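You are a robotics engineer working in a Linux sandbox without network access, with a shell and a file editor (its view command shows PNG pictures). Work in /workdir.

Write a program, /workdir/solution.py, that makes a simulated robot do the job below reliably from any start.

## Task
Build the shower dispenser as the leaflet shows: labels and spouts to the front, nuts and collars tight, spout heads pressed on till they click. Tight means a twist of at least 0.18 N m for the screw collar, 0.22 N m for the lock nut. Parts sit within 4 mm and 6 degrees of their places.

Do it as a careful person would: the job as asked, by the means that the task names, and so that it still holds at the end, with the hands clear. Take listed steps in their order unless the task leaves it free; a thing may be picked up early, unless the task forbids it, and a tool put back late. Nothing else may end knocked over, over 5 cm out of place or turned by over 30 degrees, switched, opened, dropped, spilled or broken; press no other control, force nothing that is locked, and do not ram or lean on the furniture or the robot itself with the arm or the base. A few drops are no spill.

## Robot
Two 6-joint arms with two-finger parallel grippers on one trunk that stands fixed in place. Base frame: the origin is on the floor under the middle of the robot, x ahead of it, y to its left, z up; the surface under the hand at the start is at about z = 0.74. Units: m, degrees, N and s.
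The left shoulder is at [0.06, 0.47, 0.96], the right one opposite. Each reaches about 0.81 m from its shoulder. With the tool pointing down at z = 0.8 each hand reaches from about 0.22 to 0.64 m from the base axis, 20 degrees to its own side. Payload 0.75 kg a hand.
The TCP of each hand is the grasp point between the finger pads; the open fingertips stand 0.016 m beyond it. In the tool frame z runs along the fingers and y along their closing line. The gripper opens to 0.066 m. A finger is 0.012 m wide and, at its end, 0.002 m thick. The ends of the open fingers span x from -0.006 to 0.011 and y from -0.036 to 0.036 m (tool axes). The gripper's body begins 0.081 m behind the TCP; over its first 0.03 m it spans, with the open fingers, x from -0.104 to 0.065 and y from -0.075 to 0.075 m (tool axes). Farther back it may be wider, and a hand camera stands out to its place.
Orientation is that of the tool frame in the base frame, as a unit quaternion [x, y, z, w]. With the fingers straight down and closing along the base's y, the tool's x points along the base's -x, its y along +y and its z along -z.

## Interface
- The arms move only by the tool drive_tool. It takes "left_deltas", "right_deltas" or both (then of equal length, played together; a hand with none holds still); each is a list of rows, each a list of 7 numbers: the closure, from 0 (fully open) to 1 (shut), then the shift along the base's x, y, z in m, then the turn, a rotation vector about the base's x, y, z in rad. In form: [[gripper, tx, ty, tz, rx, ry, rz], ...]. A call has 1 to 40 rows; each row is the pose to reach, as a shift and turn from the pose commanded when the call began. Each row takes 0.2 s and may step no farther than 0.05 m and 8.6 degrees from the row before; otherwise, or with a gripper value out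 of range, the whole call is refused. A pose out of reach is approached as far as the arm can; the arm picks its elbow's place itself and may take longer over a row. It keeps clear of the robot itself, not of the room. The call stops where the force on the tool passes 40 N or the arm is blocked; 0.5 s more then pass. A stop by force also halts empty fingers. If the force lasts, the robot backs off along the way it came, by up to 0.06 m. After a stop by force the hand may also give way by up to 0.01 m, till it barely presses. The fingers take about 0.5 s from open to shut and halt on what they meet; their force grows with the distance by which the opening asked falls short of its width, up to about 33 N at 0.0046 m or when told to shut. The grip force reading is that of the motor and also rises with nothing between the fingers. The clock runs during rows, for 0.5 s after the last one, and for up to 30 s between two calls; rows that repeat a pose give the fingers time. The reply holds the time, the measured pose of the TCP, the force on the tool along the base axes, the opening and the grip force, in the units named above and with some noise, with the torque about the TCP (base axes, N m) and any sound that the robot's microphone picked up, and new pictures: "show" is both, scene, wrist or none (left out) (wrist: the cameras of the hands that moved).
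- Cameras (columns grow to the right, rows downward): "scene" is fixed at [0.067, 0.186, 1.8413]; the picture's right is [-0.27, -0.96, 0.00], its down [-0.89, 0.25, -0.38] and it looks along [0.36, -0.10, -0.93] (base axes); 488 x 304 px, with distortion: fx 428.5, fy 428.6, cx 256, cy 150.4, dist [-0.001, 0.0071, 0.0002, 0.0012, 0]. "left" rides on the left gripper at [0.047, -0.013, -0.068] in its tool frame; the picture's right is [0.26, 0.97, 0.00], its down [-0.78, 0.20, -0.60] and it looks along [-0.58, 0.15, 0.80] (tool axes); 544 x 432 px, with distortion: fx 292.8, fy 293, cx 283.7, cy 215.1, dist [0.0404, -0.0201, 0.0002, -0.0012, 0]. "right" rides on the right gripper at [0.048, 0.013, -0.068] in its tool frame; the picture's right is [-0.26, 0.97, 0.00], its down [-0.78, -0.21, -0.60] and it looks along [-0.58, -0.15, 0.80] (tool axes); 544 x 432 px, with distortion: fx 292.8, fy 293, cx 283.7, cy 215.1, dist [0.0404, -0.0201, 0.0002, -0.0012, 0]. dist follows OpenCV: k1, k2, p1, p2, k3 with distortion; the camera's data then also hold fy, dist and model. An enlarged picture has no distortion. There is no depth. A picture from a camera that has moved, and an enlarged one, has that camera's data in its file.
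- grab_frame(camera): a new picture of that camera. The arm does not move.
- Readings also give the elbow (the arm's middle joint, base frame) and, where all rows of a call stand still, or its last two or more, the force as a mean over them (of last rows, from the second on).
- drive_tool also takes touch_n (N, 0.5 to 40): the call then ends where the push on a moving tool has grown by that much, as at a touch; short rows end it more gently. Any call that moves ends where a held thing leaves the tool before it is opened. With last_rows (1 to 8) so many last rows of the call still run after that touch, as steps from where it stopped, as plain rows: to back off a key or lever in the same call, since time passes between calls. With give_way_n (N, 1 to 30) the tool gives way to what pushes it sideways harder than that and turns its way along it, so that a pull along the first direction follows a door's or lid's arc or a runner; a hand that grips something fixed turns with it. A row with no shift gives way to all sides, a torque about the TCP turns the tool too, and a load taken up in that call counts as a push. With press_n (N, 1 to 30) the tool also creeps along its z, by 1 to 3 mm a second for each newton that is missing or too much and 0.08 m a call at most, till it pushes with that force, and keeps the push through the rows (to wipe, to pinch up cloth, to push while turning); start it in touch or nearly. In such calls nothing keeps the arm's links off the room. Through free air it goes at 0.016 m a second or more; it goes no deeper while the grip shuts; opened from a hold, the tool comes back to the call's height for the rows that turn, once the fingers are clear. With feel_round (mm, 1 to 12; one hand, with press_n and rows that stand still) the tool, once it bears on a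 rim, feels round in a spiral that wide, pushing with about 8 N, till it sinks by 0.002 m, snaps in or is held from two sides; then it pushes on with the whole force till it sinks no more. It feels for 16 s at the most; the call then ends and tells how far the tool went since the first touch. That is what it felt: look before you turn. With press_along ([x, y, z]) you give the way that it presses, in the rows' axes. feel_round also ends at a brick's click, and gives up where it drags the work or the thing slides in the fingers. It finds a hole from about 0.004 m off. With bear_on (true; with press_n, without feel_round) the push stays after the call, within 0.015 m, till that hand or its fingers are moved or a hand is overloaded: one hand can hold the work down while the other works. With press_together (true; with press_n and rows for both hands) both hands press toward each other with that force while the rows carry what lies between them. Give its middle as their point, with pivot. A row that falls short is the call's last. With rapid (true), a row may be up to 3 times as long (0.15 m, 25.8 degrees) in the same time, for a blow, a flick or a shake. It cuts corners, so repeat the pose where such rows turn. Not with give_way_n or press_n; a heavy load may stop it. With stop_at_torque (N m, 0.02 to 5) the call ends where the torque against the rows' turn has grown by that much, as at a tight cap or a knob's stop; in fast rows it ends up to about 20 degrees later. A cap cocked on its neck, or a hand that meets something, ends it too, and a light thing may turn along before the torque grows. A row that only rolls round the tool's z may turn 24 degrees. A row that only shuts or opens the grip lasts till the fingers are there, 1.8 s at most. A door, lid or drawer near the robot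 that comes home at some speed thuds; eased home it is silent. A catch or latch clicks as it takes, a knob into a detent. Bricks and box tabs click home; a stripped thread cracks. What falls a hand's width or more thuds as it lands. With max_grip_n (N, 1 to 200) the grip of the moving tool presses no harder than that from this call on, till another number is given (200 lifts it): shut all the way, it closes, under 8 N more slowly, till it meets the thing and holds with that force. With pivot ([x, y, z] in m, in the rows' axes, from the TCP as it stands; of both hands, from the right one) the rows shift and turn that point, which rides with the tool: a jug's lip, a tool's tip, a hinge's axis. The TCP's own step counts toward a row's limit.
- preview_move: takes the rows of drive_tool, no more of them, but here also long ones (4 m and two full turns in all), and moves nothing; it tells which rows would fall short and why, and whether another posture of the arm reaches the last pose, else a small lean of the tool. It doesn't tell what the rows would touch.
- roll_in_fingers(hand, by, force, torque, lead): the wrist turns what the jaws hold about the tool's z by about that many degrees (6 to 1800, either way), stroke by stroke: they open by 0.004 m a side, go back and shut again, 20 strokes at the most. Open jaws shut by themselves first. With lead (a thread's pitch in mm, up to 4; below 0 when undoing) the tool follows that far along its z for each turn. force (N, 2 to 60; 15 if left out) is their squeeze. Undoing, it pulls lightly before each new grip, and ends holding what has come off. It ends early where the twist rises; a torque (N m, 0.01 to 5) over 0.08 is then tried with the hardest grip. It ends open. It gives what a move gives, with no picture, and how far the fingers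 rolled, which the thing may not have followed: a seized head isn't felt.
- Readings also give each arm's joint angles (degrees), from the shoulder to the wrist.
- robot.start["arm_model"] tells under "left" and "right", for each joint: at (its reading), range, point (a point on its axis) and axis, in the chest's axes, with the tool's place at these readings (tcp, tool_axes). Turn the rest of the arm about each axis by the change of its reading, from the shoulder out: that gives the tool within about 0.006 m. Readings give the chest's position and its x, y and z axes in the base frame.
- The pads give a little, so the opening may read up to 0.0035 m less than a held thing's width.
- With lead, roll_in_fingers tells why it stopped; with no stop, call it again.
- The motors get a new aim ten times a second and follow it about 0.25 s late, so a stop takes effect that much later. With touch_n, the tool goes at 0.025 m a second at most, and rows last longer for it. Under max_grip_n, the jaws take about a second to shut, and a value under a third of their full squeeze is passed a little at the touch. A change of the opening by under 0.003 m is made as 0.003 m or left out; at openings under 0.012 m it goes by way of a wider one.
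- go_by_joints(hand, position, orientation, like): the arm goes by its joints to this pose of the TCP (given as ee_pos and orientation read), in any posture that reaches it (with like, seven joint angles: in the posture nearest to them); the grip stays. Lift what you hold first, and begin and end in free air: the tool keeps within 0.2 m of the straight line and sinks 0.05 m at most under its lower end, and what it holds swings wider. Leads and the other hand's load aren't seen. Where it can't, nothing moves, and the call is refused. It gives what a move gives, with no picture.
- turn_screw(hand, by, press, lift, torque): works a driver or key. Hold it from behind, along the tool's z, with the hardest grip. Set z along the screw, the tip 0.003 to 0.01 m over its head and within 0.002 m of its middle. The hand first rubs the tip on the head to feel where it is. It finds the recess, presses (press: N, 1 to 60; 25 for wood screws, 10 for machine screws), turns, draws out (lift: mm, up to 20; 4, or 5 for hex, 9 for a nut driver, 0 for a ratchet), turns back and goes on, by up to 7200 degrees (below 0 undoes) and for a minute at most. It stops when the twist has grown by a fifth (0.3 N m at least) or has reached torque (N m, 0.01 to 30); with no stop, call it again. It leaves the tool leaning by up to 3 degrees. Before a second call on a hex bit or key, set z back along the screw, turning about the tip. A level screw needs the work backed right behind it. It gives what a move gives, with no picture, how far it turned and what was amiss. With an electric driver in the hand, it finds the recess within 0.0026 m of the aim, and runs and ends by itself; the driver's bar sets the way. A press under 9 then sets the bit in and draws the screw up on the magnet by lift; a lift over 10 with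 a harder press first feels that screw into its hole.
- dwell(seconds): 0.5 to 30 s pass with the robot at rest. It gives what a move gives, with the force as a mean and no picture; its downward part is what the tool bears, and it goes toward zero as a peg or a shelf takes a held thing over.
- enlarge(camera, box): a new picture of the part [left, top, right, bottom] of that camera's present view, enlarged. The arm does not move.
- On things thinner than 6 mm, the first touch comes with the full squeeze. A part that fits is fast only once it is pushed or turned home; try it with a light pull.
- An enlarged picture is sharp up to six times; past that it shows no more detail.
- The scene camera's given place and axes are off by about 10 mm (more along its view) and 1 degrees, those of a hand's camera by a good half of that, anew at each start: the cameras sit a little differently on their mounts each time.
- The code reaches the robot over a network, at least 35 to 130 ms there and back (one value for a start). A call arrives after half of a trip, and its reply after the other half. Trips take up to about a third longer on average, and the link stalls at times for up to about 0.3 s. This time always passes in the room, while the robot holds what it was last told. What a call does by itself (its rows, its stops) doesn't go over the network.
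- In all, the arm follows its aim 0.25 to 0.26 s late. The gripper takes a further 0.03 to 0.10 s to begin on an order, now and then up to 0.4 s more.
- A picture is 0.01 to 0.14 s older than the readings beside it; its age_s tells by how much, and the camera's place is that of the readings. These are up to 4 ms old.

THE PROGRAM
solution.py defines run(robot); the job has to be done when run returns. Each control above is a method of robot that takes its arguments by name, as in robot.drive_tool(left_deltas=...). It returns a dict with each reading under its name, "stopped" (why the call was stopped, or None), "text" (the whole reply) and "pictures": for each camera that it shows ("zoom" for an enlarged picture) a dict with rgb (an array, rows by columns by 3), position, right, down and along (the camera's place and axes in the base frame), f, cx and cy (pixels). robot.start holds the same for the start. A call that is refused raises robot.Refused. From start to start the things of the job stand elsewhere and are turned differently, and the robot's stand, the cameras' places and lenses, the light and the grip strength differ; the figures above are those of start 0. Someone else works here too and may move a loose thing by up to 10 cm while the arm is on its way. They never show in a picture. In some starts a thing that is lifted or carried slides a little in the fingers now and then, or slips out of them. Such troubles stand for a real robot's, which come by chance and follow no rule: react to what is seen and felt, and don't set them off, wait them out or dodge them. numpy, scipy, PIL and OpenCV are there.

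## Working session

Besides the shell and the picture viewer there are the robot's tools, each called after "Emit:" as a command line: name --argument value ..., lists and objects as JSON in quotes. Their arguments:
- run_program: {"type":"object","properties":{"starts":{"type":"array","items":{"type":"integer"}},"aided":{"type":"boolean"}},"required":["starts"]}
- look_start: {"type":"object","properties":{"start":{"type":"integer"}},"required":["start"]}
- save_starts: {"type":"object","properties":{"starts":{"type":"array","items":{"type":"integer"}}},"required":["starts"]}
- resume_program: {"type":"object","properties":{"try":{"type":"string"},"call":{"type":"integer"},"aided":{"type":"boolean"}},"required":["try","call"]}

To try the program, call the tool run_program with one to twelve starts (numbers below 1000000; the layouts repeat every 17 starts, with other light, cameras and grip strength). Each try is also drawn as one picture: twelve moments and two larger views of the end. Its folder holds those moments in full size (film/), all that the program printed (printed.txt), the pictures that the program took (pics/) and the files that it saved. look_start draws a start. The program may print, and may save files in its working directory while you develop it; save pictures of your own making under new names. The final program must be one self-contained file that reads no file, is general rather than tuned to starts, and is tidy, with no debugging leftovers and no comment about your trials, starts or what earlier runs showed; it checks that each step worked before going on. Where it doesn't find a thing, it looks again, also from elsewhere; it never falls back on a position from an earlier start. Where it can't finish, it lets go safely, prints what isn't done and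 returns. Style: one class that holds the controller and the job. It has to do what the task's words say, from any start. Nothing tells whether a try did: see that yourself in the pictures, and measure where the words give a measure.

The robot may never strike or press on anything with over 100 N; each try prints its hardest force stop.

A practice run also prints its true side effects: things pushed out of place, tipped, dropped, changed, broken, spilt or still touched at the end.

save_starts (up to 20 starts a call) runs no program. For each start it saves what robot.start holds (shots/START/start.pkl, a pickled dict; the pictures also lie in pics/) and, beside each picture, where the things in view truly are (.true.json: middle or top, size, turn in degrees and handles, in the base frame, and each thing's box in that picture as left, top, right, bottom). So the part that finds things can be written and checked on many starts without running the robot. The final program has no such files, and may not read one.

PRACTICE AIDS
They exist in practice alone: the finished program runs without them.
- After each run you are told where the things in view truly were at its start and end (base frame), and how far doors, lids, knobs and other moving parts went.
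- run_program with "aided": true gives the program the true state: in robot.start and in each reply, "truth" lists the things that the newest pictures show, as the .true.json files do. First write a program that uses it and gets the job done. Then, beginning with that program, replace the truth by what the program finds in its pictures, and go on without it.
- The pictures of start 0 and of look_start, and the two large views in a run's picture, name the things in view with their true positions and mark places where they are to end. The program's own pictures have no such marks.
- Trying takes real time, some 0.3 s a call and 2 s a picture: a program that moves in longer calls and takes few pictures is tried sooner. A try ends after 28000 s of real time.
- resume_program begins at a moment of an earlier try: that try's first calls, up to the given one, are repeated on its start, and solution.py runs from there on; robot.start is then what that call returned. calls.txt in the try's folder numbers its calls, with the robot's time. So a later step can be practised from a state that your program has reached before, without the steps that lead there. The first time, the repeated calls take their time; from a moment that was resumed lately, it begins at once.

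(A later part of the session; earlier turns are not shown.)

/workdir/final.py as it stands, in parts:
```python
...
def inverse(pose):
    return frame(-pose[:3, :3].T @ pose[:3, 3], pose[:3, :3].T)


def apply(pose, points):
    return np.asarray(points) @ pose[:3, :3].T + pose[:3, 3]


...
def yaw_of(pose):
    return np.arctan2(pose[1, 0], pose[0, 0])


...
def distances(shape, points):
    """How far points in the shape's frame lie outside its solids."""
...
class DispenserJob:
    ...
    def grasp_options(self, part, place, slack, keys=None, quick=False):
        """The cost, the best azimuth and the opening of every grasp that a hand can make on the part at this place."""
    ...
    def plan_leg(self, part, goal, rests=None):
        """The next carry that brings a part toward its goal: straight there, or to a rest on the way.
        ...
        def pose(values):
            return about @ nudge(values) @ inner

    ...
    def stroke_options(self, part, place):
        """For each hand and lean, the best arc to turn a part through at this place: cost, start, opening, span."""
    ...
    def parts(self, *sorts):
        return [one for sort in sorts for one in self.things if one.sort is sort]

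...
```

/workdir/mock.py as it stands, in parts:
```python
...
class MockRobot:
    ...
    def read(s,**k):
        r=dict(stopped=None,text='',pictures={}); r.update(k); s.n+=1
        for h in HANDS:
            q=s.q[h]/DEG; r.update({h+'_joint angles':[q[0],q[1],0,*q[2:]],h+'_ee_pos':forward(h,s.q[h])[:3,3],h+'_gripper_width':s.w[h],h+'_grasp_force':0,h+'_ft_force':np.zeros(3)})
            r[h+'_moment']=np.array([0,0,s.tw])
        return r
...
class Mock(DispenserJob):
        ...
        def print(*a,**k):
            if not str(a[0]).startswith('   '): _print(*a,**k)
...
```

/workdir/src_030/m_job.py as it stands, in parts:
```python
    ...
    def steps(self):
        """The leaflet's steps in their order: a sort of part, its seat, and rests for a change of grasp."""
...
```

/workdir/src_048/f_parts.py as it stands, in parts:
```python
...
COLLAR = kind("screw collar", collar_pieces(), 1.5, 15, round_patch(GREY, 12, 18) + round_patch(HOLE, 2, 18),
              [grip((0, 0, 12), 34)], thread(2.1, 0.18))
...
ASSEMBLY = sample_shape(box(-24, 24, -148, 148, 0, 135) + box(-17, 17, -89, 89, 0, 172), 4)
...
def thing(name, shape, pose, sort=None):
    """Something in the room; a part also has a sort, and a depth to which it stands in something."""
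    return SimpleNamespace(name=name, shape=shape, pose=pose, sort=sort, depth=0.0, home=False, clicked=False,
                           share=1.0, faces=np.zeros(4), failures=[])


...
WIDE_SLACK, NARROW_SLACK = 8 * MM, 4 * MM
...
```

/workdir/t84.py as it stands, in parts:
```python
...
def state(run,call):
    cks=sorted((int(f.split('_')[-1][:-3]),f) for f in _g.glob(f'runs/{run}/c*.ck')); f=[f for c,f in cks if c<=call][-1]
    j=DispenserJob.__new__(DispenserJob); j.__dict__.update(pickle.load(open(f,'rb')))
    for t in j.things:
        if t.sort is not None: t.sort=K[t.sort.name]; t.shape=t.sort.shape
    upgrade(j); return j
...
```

View /workdir/runs/048_start224/film.png

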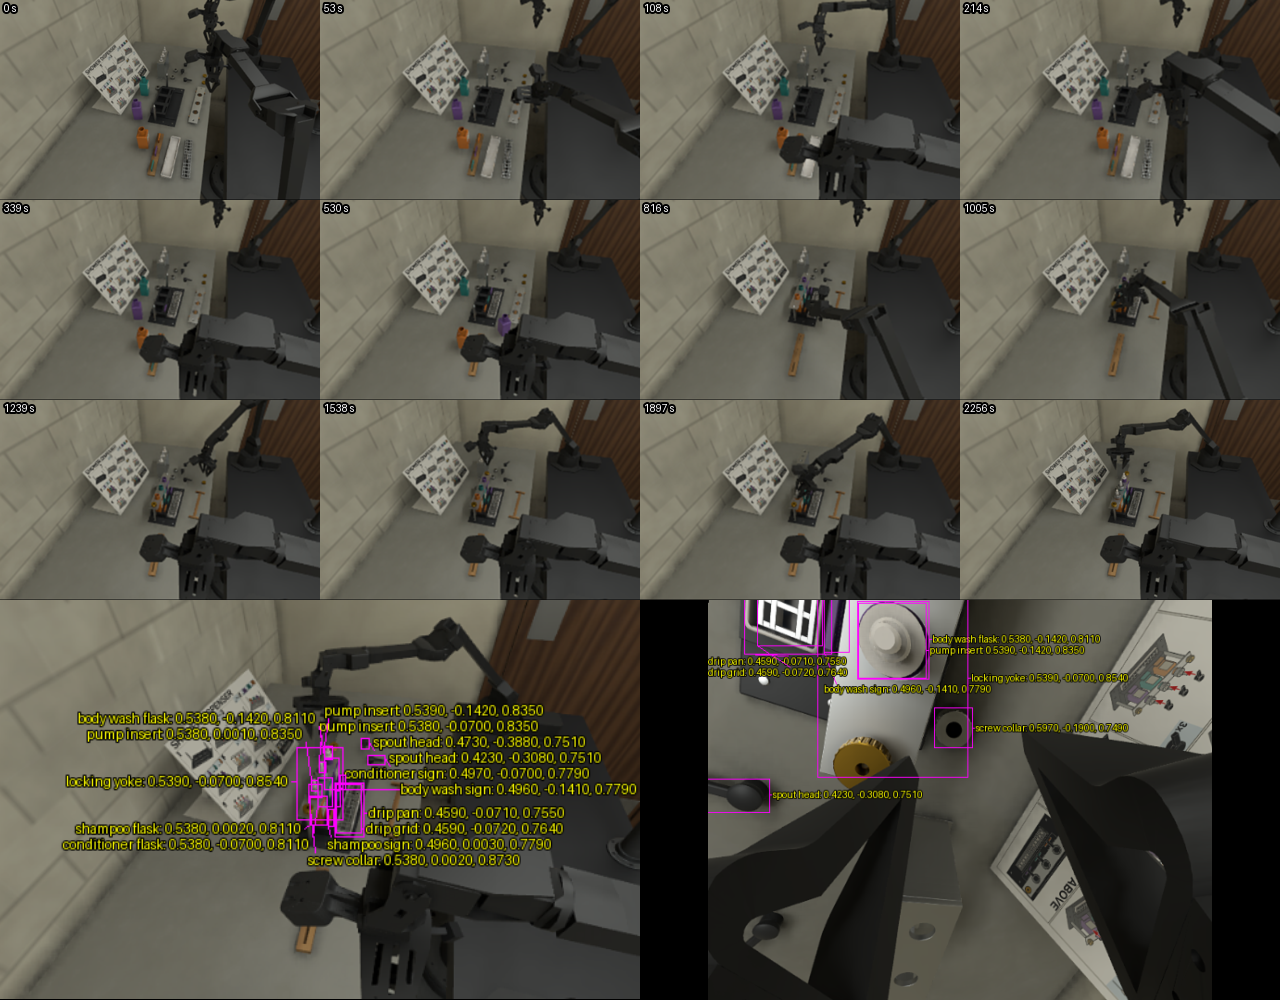

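```bash
cd /workdir; cat > t90.py <<'E'
exec(open('/workdir/t84.py').read().split("\nif __name__=='__main__':\n  n=0")[0])
for c in (110,987):
    j=state('048_start224',c); j.unknown=[]
    print('base',j.base[:3,3],yaw_of(j.base)/DEG)
    for t in j.things:
        if t.name in('screw collar','leaflet','rack','spout head','lock nut'): print(t.name,np.round(t.pose[:3,3],3),round(yaw_of(t.pose)/DEG),t.home)
    ghost=thing("the dispenser to be", ASSEMBLY, j.base)
    for p in j.parts(COLLAR):
        if p.home: continue
        print(np.round(p.pose[:3,3],3),'room',distances(ASSEMBLY, apply(inverse(j.base), p.pose[None, :3, 3]))[0])
        for u in ([],[ghost]):
            j.unknown=u
            for s in (WIDE_SLACK,NARROW_SLACK):
                print('  starts',len(u),s,{k:(round(v[0],1),v[1]) for k,v in j.grasp_options(p,p,s).items()})
        j.unknown=[]
        if c>900:
            for k,seat in j.steps[7]:
                if not seat.filled: print('  ends',{k:round(v[0],1) for k,v in j.stroke_options(p,seat).items()})
            l=j.plan_leg(p,[s for k,s in j.steps[7] if not s.filled][0]); print(l.cost)
E
python t90.py; grep -n "CARRY screw\|cand screw" runs/048_start224/log.txt | head -12 | cut -c1-200; grep -n "COLLAR =" -A12 src/f_parts.py; grep -n "def crowding" -A12 src/*.py; grep -n "def strain" -A12 src/*.py
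```

```text
base [ 0.53908971 -0.06611265  0.74      ] 0.24701816018509118
leaflet [ 0.722 -0.131  0.746] -4 False
spout head [ 0.441 -0.306  0.74 ] -4 False
spout head [ 0.478 -0.402  0.74 ] -84 False
spout head [ 0.471 -0.482  0.74 ] 61 False
lock nut [ 0.316 -0.305  0.739] -7 False
lock nut [ 0.318 -0.38   0.74 ] -8 False
screw collar [ 0.53  -0.316  0.74 ] 6 False
screw collar [ 0.527 -0.399  0.74 ] 6 False
screw collar [ 0.598 -0.186  0.74 ] -8 False
rack [0.476 0.253 0.74 ] 4 False
rack [ 0.612 -0.38   0.74 ] 5 False
rack [ 0.332 -0.104  0.74 ] -3 False
[ 0.53  -0.316  0.74 ] room 0.1014445395530929
  starts 0 0.008 {('right', 0, -40, 0): (np.float64(1.0), 150), ('right', 0, -25, 0): (np.float64(0.5), 135), ('right', 0, -12, 0): (np.float64(0.5), 135), ('right', 0, 20, 0): (np.float64(0.6), 315), ('right', 0, 30, 0): (np.float64(0.7), 315), ('right', 0, 40, 0): (np.float64(1.1), 315), ('right', 0, 50, 0): (np.float64(1.7), 315)}
  starts 0 0.004 {('right', 0, -40, 0): (np.float64(1.8), 150), ('right', 0, -25, 0): (np.float64(1.4), 135), ('right', 0, -12, 0): (np.float64(1.3), 135), ('right', 0, 20, 0): (np.float64(1.3), 300), ('right', 0, 30, 0): (np.float64(1.5), 315), ('right', 0, 40, 0): (np.float64(1.9), 315), ('right', 0, 50, 0): (np.float64(2.4), 315)}
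  starts 1 0.008 {('right', 0, -40, 0): (np.float64(1.1), 150), ('right', 0, -25, 0): (np.float64(0.6), 150), ('right', 0, -12, 0): (np.float64(0.5), 135), ('right', 0, 20, 0): (np.float64(0.6), 45), ('right', 0, 30, 0): (np.float64(0.9), 330), ('right', 0, 40, 0): (np.float64(1.1), 60), ('right', 0, 50, 0): (np.float64(2.9), 30)}
  starts 1 0.004 {('right', 0, -40, 0): (np.float64(1.9), 150), ('right', 0, -25, 0): (np.float64(1.4), 150), ('right', 0, -12, 0): (np.float64(1.3), 135), ('right', 0, 20, 0): (np.float64(1.3), 300), ('right', 0, 30, 0): (np.float64(1.7), 330), ('right', 0, 40, 0): (np.float64(1.9), 60), ('right', 0, 50, 0): (np.float64(3.4), 30)}
[ 0.527 -0.399  0.74 ] room 0.18443234946499268
  starts 0 0.008 {('right', 0, -40, 0): (np.float64(1.7), 150), ('right', 0, -25, 0): (np.float64(0.7), 135), ('right', 0, -12, 0): (np.float64(0.3), 150), ('right', 0, 20, 0): (np.float64(0.6), 315), ('right', 0, 30, 0): (np.float64(1.1), 315), ('right', 0, 40, 0): (np.float64(1.8), 330), ('right', 0, 50, 0): (np.float64(2.6), 345)}
  starts 0 0.004 {('right', 0, -40, 0): (np.float64(2.6), 150), ('right', 0, -25, 0): (np.float64(1.5), 135), ('right', 0, -12, 0): (np.float64(1.1), 150), ('right', 0, 20, 0): (np.float64(1.4), 315), ('right', 0, 30, 0): (np.float64(1.9), 315), ('right', 0, 40, 0): (np.float64(2.6), 330), ('right', 0, 50, 0): (np.float64(3.7), 345)}
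  starts 1 0.008 {('right', 0, -40, 0): (np.float64(1.7), 150), ('right', 0, -25, 0): (np.float64(0.7), 135), ('right', 0, -12, 0): (np.float64(0.3), 150), ('right', 0, 20, 0): (np.float64(0.6), 315), ('right', 0, 30, 0): (np.float64(1.1), 315), ('right', 0, 40, 0): (np.float64(1.8), 330), ('right', 0, 50, 0): (np.float64(2.6), 345)}
  starts 1 0.004 {('right', 0, -40, 0): (np.float64(2.6), 150), ('right', 0, -25, 0): (np.float64(1.5), 135), ('right', 0, -12, 0): (np.float64(1.1), 150), ('right', 0, 20, 0): (np.float64(1.4), 315), ('right', 0, 30, 0): (np.float64(1.9), 315), ('right', 0, 40, 0): (np.float64(2.6), 330), ('right', 0, 50, 0): (np.float64(3.7), 345)}
[ 0.598 -0.186  0.74 ] room 0.034781169487076456
  starts 0 0.008 {}
  starts 0 0.004 {}
  starts 1 0.008 {}
  starts 1 0.004 {}
base [ 0.53908971 -0.06611265  0.74      ] 0.24701816018509118
leaflet [ 0.722 -0.131  0.746] -4 False
spout head [ 0.441 -0.306  0.74 ] -4 False
spout head [ 0.478 -0.402  0.74 ] -84 False
spout head [ 0.471 -0.482  0.74 ] 61 False
lock nut [ 0.539 -0.199  0.856] 15 True
screw collar [0.538 0.005 0.865] -22 True
screw collar [ 0.527 -0.399  0.74 ] 6 False
screw collar [ 0.598 -0.186  0.74 ] -8 False
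rack [0.476 0.253 0.74 ] 4 False
rack [ 0.612 -0.38   0.74 ] 5 False
rack [ 0.332 -0.104  0.74 ] -3 False
lock nut [0.538 0.066 0.856] 15 True
[ 0.527 -0.399  0.74 ] room 0.18443234946499268
  starts 0 0.008 {('right', 0, -40, 0): (np.float64(1.7), 150), ('right', 0, -25, 0): (np.float64(0.7), 135), ('right', 0, -12, 0): (np.float64(0.3), 150), ('right', 0, 20, 0): (np.float64(0.6), 315), ('right', 0, 30, 0): (np.float64(1.1), 315), ('right', 0, 40, 0): (np.float64(1.8), 330), ('right', 0, 50, 0): (np.float64(2.6), 345)}
  starts 0 0.004 {('right', 0, -40, 0): (np.float64(2.6), 150), ('right', 0, -25, 0): (np.float64(1.5), 135), ('right', 0, -12, 0): (np.float64(1.1), 150), ('right', 0, 20, 0): (np.float64(1.4), 315), ('right', 0, 30, 0): (np.float64(1.9), 315), ('right', 0, 40, 0): (np.float64(2.6), 330), ('right', 0, 50, 0): (np.float64(3.7), 345)}
  starts 1 0.008 {('right', 0, -40, 0): (np.float64(1.7), 150), ('right', 0, -25, 0): (np.float64(0.7), 135), ('right', 0, -12, 0): (np.float64(0.3), 150), ('right', 0, 20, 0): (np.float64(0.6), 315), ('right', 0, 30, 0): (np.float64(1.1), 315), ('right', 0, 40, 0): (np.float64(1.8), 330), ('right', 0, 50, 0): (np.float64(2.6), 345)}
  starts 1 0.004 {('right', 0, -40, 0): (np.float64(2.6), 150), ('right', 0, -25, 0): (np.float64(1.5), 135), ('right', 0, -12, 0): (np.float64(1.1), 150), ('right', 0, 20, 0): (np.float64(1.4), 315), ('right', 0, 30, 0): (np.float64(1.9), 315), ('right', 0, 40, 0): (np.float64(2.6), 330), ('right', 0, 50, 0): (np.float64(3.7), 345)}
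  ends {('right', 0, -40, 0): np.float64(8.3), ('right', 0, -25, 0): np.float64(10.6), ('right', 0, 20, 0): np.float64(6.0), ('right', 0, 30, 0): np.float64(5.1), ('right', 0, 40, 0): np.float64(7.2), ('right', 0, 50, 0): np.float64(8.9), ('right', 0, 60, 0): np.float64(9.5), ('right', 0, 70, 0): np.float64(10.3)}
  ends {('right', 0, -40, 0): np.float64(7.0), ('right', 0, -25, 0): np.float64(6.5), ('right', 0, -12, 0): np.float64(6.5), ('right', 0, 10, 0): np.float64(4.3), ('right', 0, 20, 0): np.float64(4.0), ('right', 0, 30, 0): np.float64(4.2), ('right', 0, 40, 0): np.float64(4.7), ('right', 0, 50, 0): np.float64(7.6), ('right', 0, 60, 0): np.float64(9.4), ('right', 0, 70, 0): np.float64(10.3)}
6.22523801125846
[ 0.598 -0.186  0.74 ] room 0.034781169487076456
  starts 0 0.008 {}
  starts 0 0.004 {}
  starts 1 0.008 {}
  starts 1 0.004 {}
  ends {('right', 0, -40, 0): np.float64(8.3), ('right', 0, -25, 0): np.float64(10.6), ('right', 0, 20, 0): np.float64(6.0), ('right', 0, 30, 0): np.float64(5.1), ('right', 0, 40, 0): np.float64(7.2), ('right', 0, 50, 0): np.float64(8.9), ('right', 0, 60, 0): np.float64(9.5), ('right', 0, 70, 0): np.float64(10.3)}
  ends {('right', 0, -40, 0): np.float64(7.0), ('right', 0, -25, 0): np.float64(6.5), ('right', 0, -12, 0): np.float64(6.5), ('right', 0, 10, 0): np.float64(4.3), ('right', 0, 20, 0): np.float64(4.0), ('right', 0, 30, 0): np.float64(4.2), ('right', 0, 40, 0): np.float64(4.7), ('right', 0, 50, 0): np.float64(7.6), ('right', 0, 60, 0): np.float64(9.4), ('right', 0, 70, 0): np.float64(10.3)}
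inf
22: cand screw collar ['0.25/0.49', '0.22/0.46', '0.19/0.44'] [ 530.46 -315.6   740.24] 6 0
23: cand screw collar ['0.22/0.46', '0.19/0.44', '0.00/0.21'] [ 527.32 -398.6   740.15] 6 0
24: cand screw collar ['0.19/0.44', '0.00/0.21', '0.00/0.10'] [ 598.39 -185.98  740.17] -8 0
728:CARRY screw collar r g34 lean40 az60>37.5 c12.5 span 30.0 to [  0.  72. 124.]
853:CARRY screw collar r g34 lean30 az315>90.0 c6.2 span 105.0 to [  0.   0. 124.]
907: cand screw collar ['0.18/0.50', '0.13/0.51', '0.00/0.15', '0.00/0.14'] [ 598.52 -186.02  739.98] -8 0
909: cand screw collar ['0.18/0.55', '0.14/0.55', '0.00/0.10', '0.00/0.10'] [ 598.3  -185.78  739.95] -8 0
911: cand screw collar ['0.18/0.52', '0.13/0.52', '0.00/0.12', '0.00/0.10'] [ 599.03 -185.65  739.98] -8 0
913: cand screw collar ['0.16/0.57', '0.14/0.57', '0.00/0.12', '0.00/0.15'] [ 599.1  -185.88  739.87] -8 0
915: cand screw collar ['0.18/0.56', '0.14/0.56', '0.00/0.11', '0.00/0.13'] [ 599.21 -186.25  739.84] -8 0
917: cand screw collar ['0.15/0.54', '0.14/0.54', '0.00/0.22', '0.00/0.13'] [ 598.71 -185.42  740.09] 6 0
919: cand screw collar ['0.16/0.52', '0.13/0.51', '0.00/0.24', '0.00/0.14'] [ 598.76 -185.77  740.18] -8 0
172:COLLAR = kind("screw collar", collar_pieces(), 1.5, 15, round_patch(GREY, 12, 18) + round_patch(HOLE, 2, 18),
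173-              [grip((0, 0, 12), 34)], thread(2.1, 0.18))
174-HEAD = kind("spout head", head_pieces(), 1.5, 360, round_patch(DARK, 7, 19) + patch(DARK, [(-25, 0, 19), (-40, 0, 19)]),
175-            [grip((0, 0, 15), 27, [(side + off) % 360 for side in ALONG for off in offs], leans=leans)
176-             for offs, leans in ((range(-24, 25, 12), LEANS), ((-36, -30, 30, 36), (-12, 0, 10, 20)))])
177-SIGN_TILTS = [rocked(angle, 20.5) for angle in (-20, -15, 15, 20)] + [frame((0, 37.5 * MM, 0)) @ rocked(90, 20.5)]
178-SIGN_RACK = sample_shape(box(-15.5, 15.5, -112, 112, 0, 14), 4)
179-PUMP_RACK = sample_shape(box(-24, 24, -90, 90, 123, 126.6) + box(-30, 30, -90, 90, 0, 6)
180-                         + box(-24, 24, -90, -84, 0, 126) + box(-24, 24, 84, 90, 0, 126), 4)
181-YOKE_RESTS = sample_shape(box(-34, 34, -120, -85, 0, 12) + box(-34, 34, 85, 120, 0, 12)
182-                          + box(-14, 14, -120, 120, 0, 7), 4)
183-ASSEMBLY = sample_shape(box(-24, 24, -148, 148, 0, 135) + box(-17, 17, -89, 89, 0, 172), 4)
184-TABLE_TOP = sample_shape(box(-500, 1500, -1500, 1500, -100, 0), 4)
src/f_room.py:61:def crowding(balls, things):
src/f_room.py-62-    """A cost that grows as the balls near the things; endless where they touch."""
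src/f_room.py-63-    room = clearances(balls, things, 0.012)
src/f_room.py-64-    if room.min() < 0:
src/f_room.py-65-        return np.inf
src/f_room.py-66-    return float(np.clip(balls[:, 3] / 0.02, 0.05, 1) @ (1 - room / 0.012) ** 2)
src/f_room.py-67-
src/f_room.py-68-
src/f_room.py-69-def strain(joints):
src/f_room.py-70-    """A cost that grows as the elbow or the wrist straightens and as joints near their limits."""
src/f_room.py-71-    if joints is None or joints[2] < 25 * DEG or joints[4] < 16 * DEG:
src/f_room.py-72-        return np.inf
src/f_room.py-73-    spare = np.minimum(joints - JOINT_LOW, JOINT_HIGH - joints).min() / DEG
src/f_room.py:69:def strain(joints):
src/f_room.py-70-    """A cost that grows as the elbow or the wrist straightens and as joints near their limits."""
src/f_room.py-71-    if joints is None or joints[2] < 25 * DEG or joints[4] < 16 * DEG:
src/f_room.py-72-        return np.inf
src/f_room.py-73-    spare = np.minimum(joints - JOINT_LOW, JOINT_HIGH - joints).min() / DEG
src/f_room.py-74-    shorts = ((50 - joints[2] / DEG) / 16, (35 - joints[4] / DEG) / 15, (18 - spare) / 12)
src/f_room.py-75-    return sum(max(0.0, short) ** 2 for short in shorts) if spare > 3 else np.inf
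```

```bash
cd /workdir; sed -n 95,175p src/f_parts.py; cat src/f_room.py; grep -n "LEAFLET =" -B3 -A8 src/f_parts.py
```

```text
def fallen_grips(height, width, depth, leans, asides=(0, 0)):
    """Ways to hold a part that lies on its side, with the camera below or above, at points raised off its axis."""
    return [grip((-sign * aside, 0, height), width, ALONG, depth, 8, [sign * lean for lean in leans])
            for sign, aside in zip((1, -1), asides)]


def thread(turns, tight):
    """The turns from a thread's start down to its seat, and the twist that is tight."""
    return SimpleNamespace(turns=turns, enough=tight + 0.06, aim=tight + 0.13)


def patch(tint, points):
    """Points of a part, all at one height, that have this tint."""
    return [(np.array(tint), np.array(points) * MM)]


def round_patch(tint, radius, z):
    return patch(tint, [turn_z(angle * DEG) @ (radius, 0, z) for angle in range(0, 360, 60)])


def posed(height=0.0, tilt=0.0, back=0.0):
    """A pose over a point of the table: raised, tipped over by degrees and set back."""
    return frame(np.array([-back, 0, height]) * MM, turn_y(tilt * DEG))


def rocked(angle, half):
    """The pose of a part of this half width that is tipped sideways onto a lower corner, by degrees."""
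    corner = np.array([0, -np.sign(angle) * half * MM, 0])
    return frame(corner, turn((angle * DEG, 0, 0))) @ frame(-corner)


def kind(name, pieces, spacing, period, patches, grips=(), screwed=None, stances=None, depth=0):
    """A sort of part; period is the turn, in degrees, after which it looks and fits the same.

    It is laid out in the first of its stances, standing in its rack by a depth; a fall leaves it in any of them.
    """
    return SimpleNamespace(name=name, shape=sample_shape(pieces, spacing), period=period, patches=patches, grips=grips,
                           thread=screwed, stances=stances or [posed()], depth=depth * MM)


# A tint is the logarithm of red, green and blue against the table's.
GREY, WHITE, DARK, HOLE, BRASS = (0, 0, 0), (0.4, 0.4, 0.4), (-0.62, -0.6, -0.52), (-1, -1, -1), (0.11, -0.12, -1.1)
PRODUCTS = {"shampoo": ((0.02, -0.48, -1.38), (0.34, -0.1, -0.72)),
            "conditioner": ((-1.2, -0.33, -0.32), (-0.64, 0.04, 0.06)),
            "body wash": ((-0.47, -0.78, -0.16), (-0.04, -0.32, 0.2))}

ACROSS, ALONG = (90, 270), (0, 180)
BASE = sample_shape(base_pieces(), 4)
LEAFLET = kind("leaflet", leaflet_pieces(), 8, 70, patch(WHITE, [(0, y, 3) for y in range(-205, 206, 41)])
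               + patch(DARK, [(0, y, 40) for y in (-185, -150, -115, -70, -30)]), stances=[posed(6, 30)])
PAN = kind("drip pan", pan_pieces(), 4, 180, patch(WHITE, [(0, y, 10) for y in range(-80, 81, 40)]),
           [grip((0, y, 15), 2.5, ACROSS, depth=10) for y in (-21.75, 21.75)]
           + [grip((0, 0, 14), 46, ACROSS, depth=10, cost=1)])
GRID = kind("drip grid", grid_pieces(), 3, 180, [],
            [grip((0, 0, 22), 5.9, ACROSS), grip((0, 0, 22), 38.2, ALONG, cost=1.5)])
SIGNS = [kind(product + " sign", sign_pieces(), 1.5, 180, patch(tints[1], [(0, y, 33) for y in range(-18, 19, 6)]),
              [grip((0, 0, 26), 4.8, ACROSS), grip((0, 0, 26), 41, ALONG, cost=0.5, leans=range(-10, 71, 5))]
              + fallen_grips(26, 41, 14, (40, 50, 60, 70, 90), (3, 1.6)),
              stances=[posed(4), posed(2.4, 90, 17), posed(16.4, 90, 17)], depth=10)
         for product, tints in PRODUCTS.items()]
FLASKS = [kind(product + " flask", flask_pieces(), 3, 360,
               round_patch(tints[0], 17, 100) + round_patch(tints[0], 11, 131),
               [grip((0, 0, 88), 47.6, ALONG + ACROSS), grip((0, 0, 119), 25.6, cost=3)]
               + [grip((0, 0, 55), 47.6, ALONG + ACROSS, cost=8, leans=(-90, 90))],
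               stances=[posed(), posed(24, 90, 65)])
          for product, tints in PRODUCTS.items()]
YOKE = kind("locking yoke", yoke_pieces(), 4, 180, [],
            [grip((0, 0, 2), 48, ACROSS, depth=11), grip((0, 0, 3.3), 48, ACROSS, depth=14, cost=12)]
            + [grip((1, y, 2), 44, ALONG, depth=11) for y in (-36, 36)], stances=[posed(12), posed()])
NUT = kind("lock nut", nut_pieces(), 1.5, 15, round_patch(BRASS, 8, 17.5),
           [grip((0, 0, 12), 27.4)] + fallen_grips(12, 27.4, 9, [90]), thread(5.5, 0.22),
           stances=[posed(), posed(13.7, 90, 11)])
PUMP = kind("pump insert", pump_pieces(), 1.5, 15, round_patch(WHITE, 9, 121.5) + round_patch(WHITE, 2, 150),
            [grip((0, 0, 131), 14, depth=11, leans=range(10, 71, 10))] + fallen_grips(128, 14, 9, [90]),
            stances=[posed(8), posed(2.4, 85, 76)], depth=119)
COLLAR = kind("screw collar", collar_pieces(), 1.5, 15, round_patch(GREY, 12, 18) + round_patch(HOLE, 2, 18),
              [grip((0, 0, 12), 34)], thread(2.1, 0.18))
HEAD = kind("spout head", head_pieces(), 1.5, 360, round_patch(DARK, 7, 19) + patch(DARK, [(-25, 0, 19), (-40, 0, 19)]),
            [grip((0, 0, 15), 27, [(side + off) % 360 for side in ALONG for off in offs], leans=leans)
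# ---------------------------------------------------------------- keeping clear

def capsule(start, end, first, last=None):
    """Balls (x, y, z, radius), in metres, along a stretch given in millimetres."""
    start, end = np.r_[start, first], np.r_[end, first if last is None else last]
    balls, share = [], 0.0
    while share < 1:
        balls.append(start + share * (end - start))
        share += max(3, 1.1 * balls[-1][3]) / max(norm((end - start)[:3]), 1)
    return np.array(balls + [end]) * MM


FINGER_BALLS = np.r_[capsule((8.5, 1, 15), (18, 15, -42), 1, 13), capsule((0.5, 1, 15), (-17, 15, -48), 1, 13),
                     capsule((4.5, 1, 15), (0, 15, -45), 1, 13), capsule((-10, 17, -62), (10, 17, -62), 15)]
BODY_BALLS = np.r_[capsule((-10, -65, -83), (-10, 65, -83), 13), capsule((10, -65, -83), (10, 65, -83), 13),
                   capsule((-16, -72, -76), (16, -72, -76), 5), capsule((-16, 72, -76), (16, 72, -76), 5),
                   capsule((-14, 0, -108), (-52, 0, -122), 32, 19), capsule((-92, 0, -114), (-76, 0, -121), 32),
                   capsule((51, -12, -83), (51, 12, -83), 18), capsule((0, 0, -145), (0, 0, -200), 45)]


def arm_balls(hand, joints, opening):
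    """Balls that cover the fingers, the gripper and the forearm at these true joint angles."""
    elbow, wrist, tool, _ = chain(hand, joints)
    finger = FINGER_BALLS + (0, opening / 2, 0, 0)
    balls = np.r_[finger, finger * (1, -1, 1, 1), BODY_BALLS]
    balls[:, :3] = apply(tool, balls[:, :3])
    return np.r_[balls, np.c_[np.linspace(wrist, elbow, 8), np.full(8, 0.045)]]


def shape_balls(shape, pose):
    """Small balls over a part's outline."""
    return np.c_[apply(pose, shape.points), shape.radii][shape.radii >= 0][::2]


def distances(shape, points):
    """How far points in the shape's frame lie outside its solids."""
    boxes, rods, points = shape.boxes, shape.rods, points[:, None]
    beyond = np.maximum(boxes[:, 0] - points, points - boxes[:, 1])
    radial = np.linalg.norm(points[..., :2] - rods[:, :2], axis=-1) - rods[:, 2]
    axial = np.maximum(rods[:, 3] - points[..., 2], points[..., 2] - rods[:, 4])
    beyond = np.concatenate([beyond, np.stack([radial, axial, np.full_like(axial, -1)], -1)], 1)
    return (np.linalg.norm(np.maximum(beyond, 0), axis=-1) + np.minimum(beyond.max(-1), 0)).min(1)


def is_near(one, pose):
    """Whether a thing is near enough to a pose to be in the way of a hand there."""
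    return distances(one.shape, apply(inverse(one.pose), pose[None, :3, 3]))[0] < 0.33


def clearances(balls, things, enough=0.025):
    """The room between each ball and the nearest of the things, up to enough."""
    room = np.full(len(balls), enough)
    for one in things:
        local = (balls[:, :3] - one.pose[:3, 3]) @ one.pose[:3, :3]
        near = np.maximum(one.shape.low - local, local - one.shape.high).max(1) < balls[:, 3] + enough
        if near.any():
            room[near] = np.minimum(room[near], distances(one.shape, local[near]) - balls[near, 3])
    return room


def crowding(balls, things):
    """A cost that grows as the balls near the things; endless where they touch."""
    room = clearances(balls, things, 0.012)
    if room.min() < 0:
        return np.inf
    return float(np.clip(balls[:, 3] / 0.02, 0.05, 1) @ (1 - room / 0.012) ** 2)


def strain(joints):
    """A cost that grows as the elbow or the wrist straightens and as joints near their limits."""
    if joints is None or joints[2] < 25 * DEG or joints[4] < 16 * DEG:
        return np.inf
    spare = np.minimum(joints - JOINT_LOW, JOINT_HIGH - joints).min() / DEG
    shorts = ((50 - joints[2] / DEG) / 16, (35 - joints[4] / DEG) / 15, (18 - spare) / 12)
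    return sum(max(0.0, short) ** 2 for short in shorts) if spare > 3 else np.inf
142-
143-ACROSS, ALONG = (90, 270), (0, 180)
144-BASE = sample_shape(base_pieces(), 4)
145:LEAFLET = kind("leaflet", leaflet_pieces(), 8, 70, patch(WHITE, [(0, y, 3) for y in range(-205, 206, 41)])
146-               + patch(DARK, [(0, y, 40) for y in (-185, -150, -115, -70, -30)]), stances=[posed(6, 30)])
147-PAN = kind("drip pan", pan_pieces(), 4, 180, patch(WHITE, [(0, y, 10) for y in range(-80, 81, 40)]),
148-           [grip((0, y, 15), 2.5, ACROSS, depth=10) for y in (-21.75, 21.75)]
149-           + [grip((0, 0, 14), 46, ACROSS, depth=10, cost=1)])
150-GRID = kind("drip grid", grid_pieces(), 3, 180, [],
151-            [grip((0, 0, 22), 5.9, ACROSS), grip((0, 0, 22), 38.2, ALONG, cost=1.5)])
152-SIGNS = [kind(product + " sign", sign_pieces(), 1.5, 180, patch(tints[1], [(0, y, 33) for y in range(-18, 19, 6)]),
153-              [grip((0, 0, 26), 4.8, ACROSS), grip((0, 0, 26), 41, ALONG, cost=0.5, leans=range(-10, 71, 5))]
```

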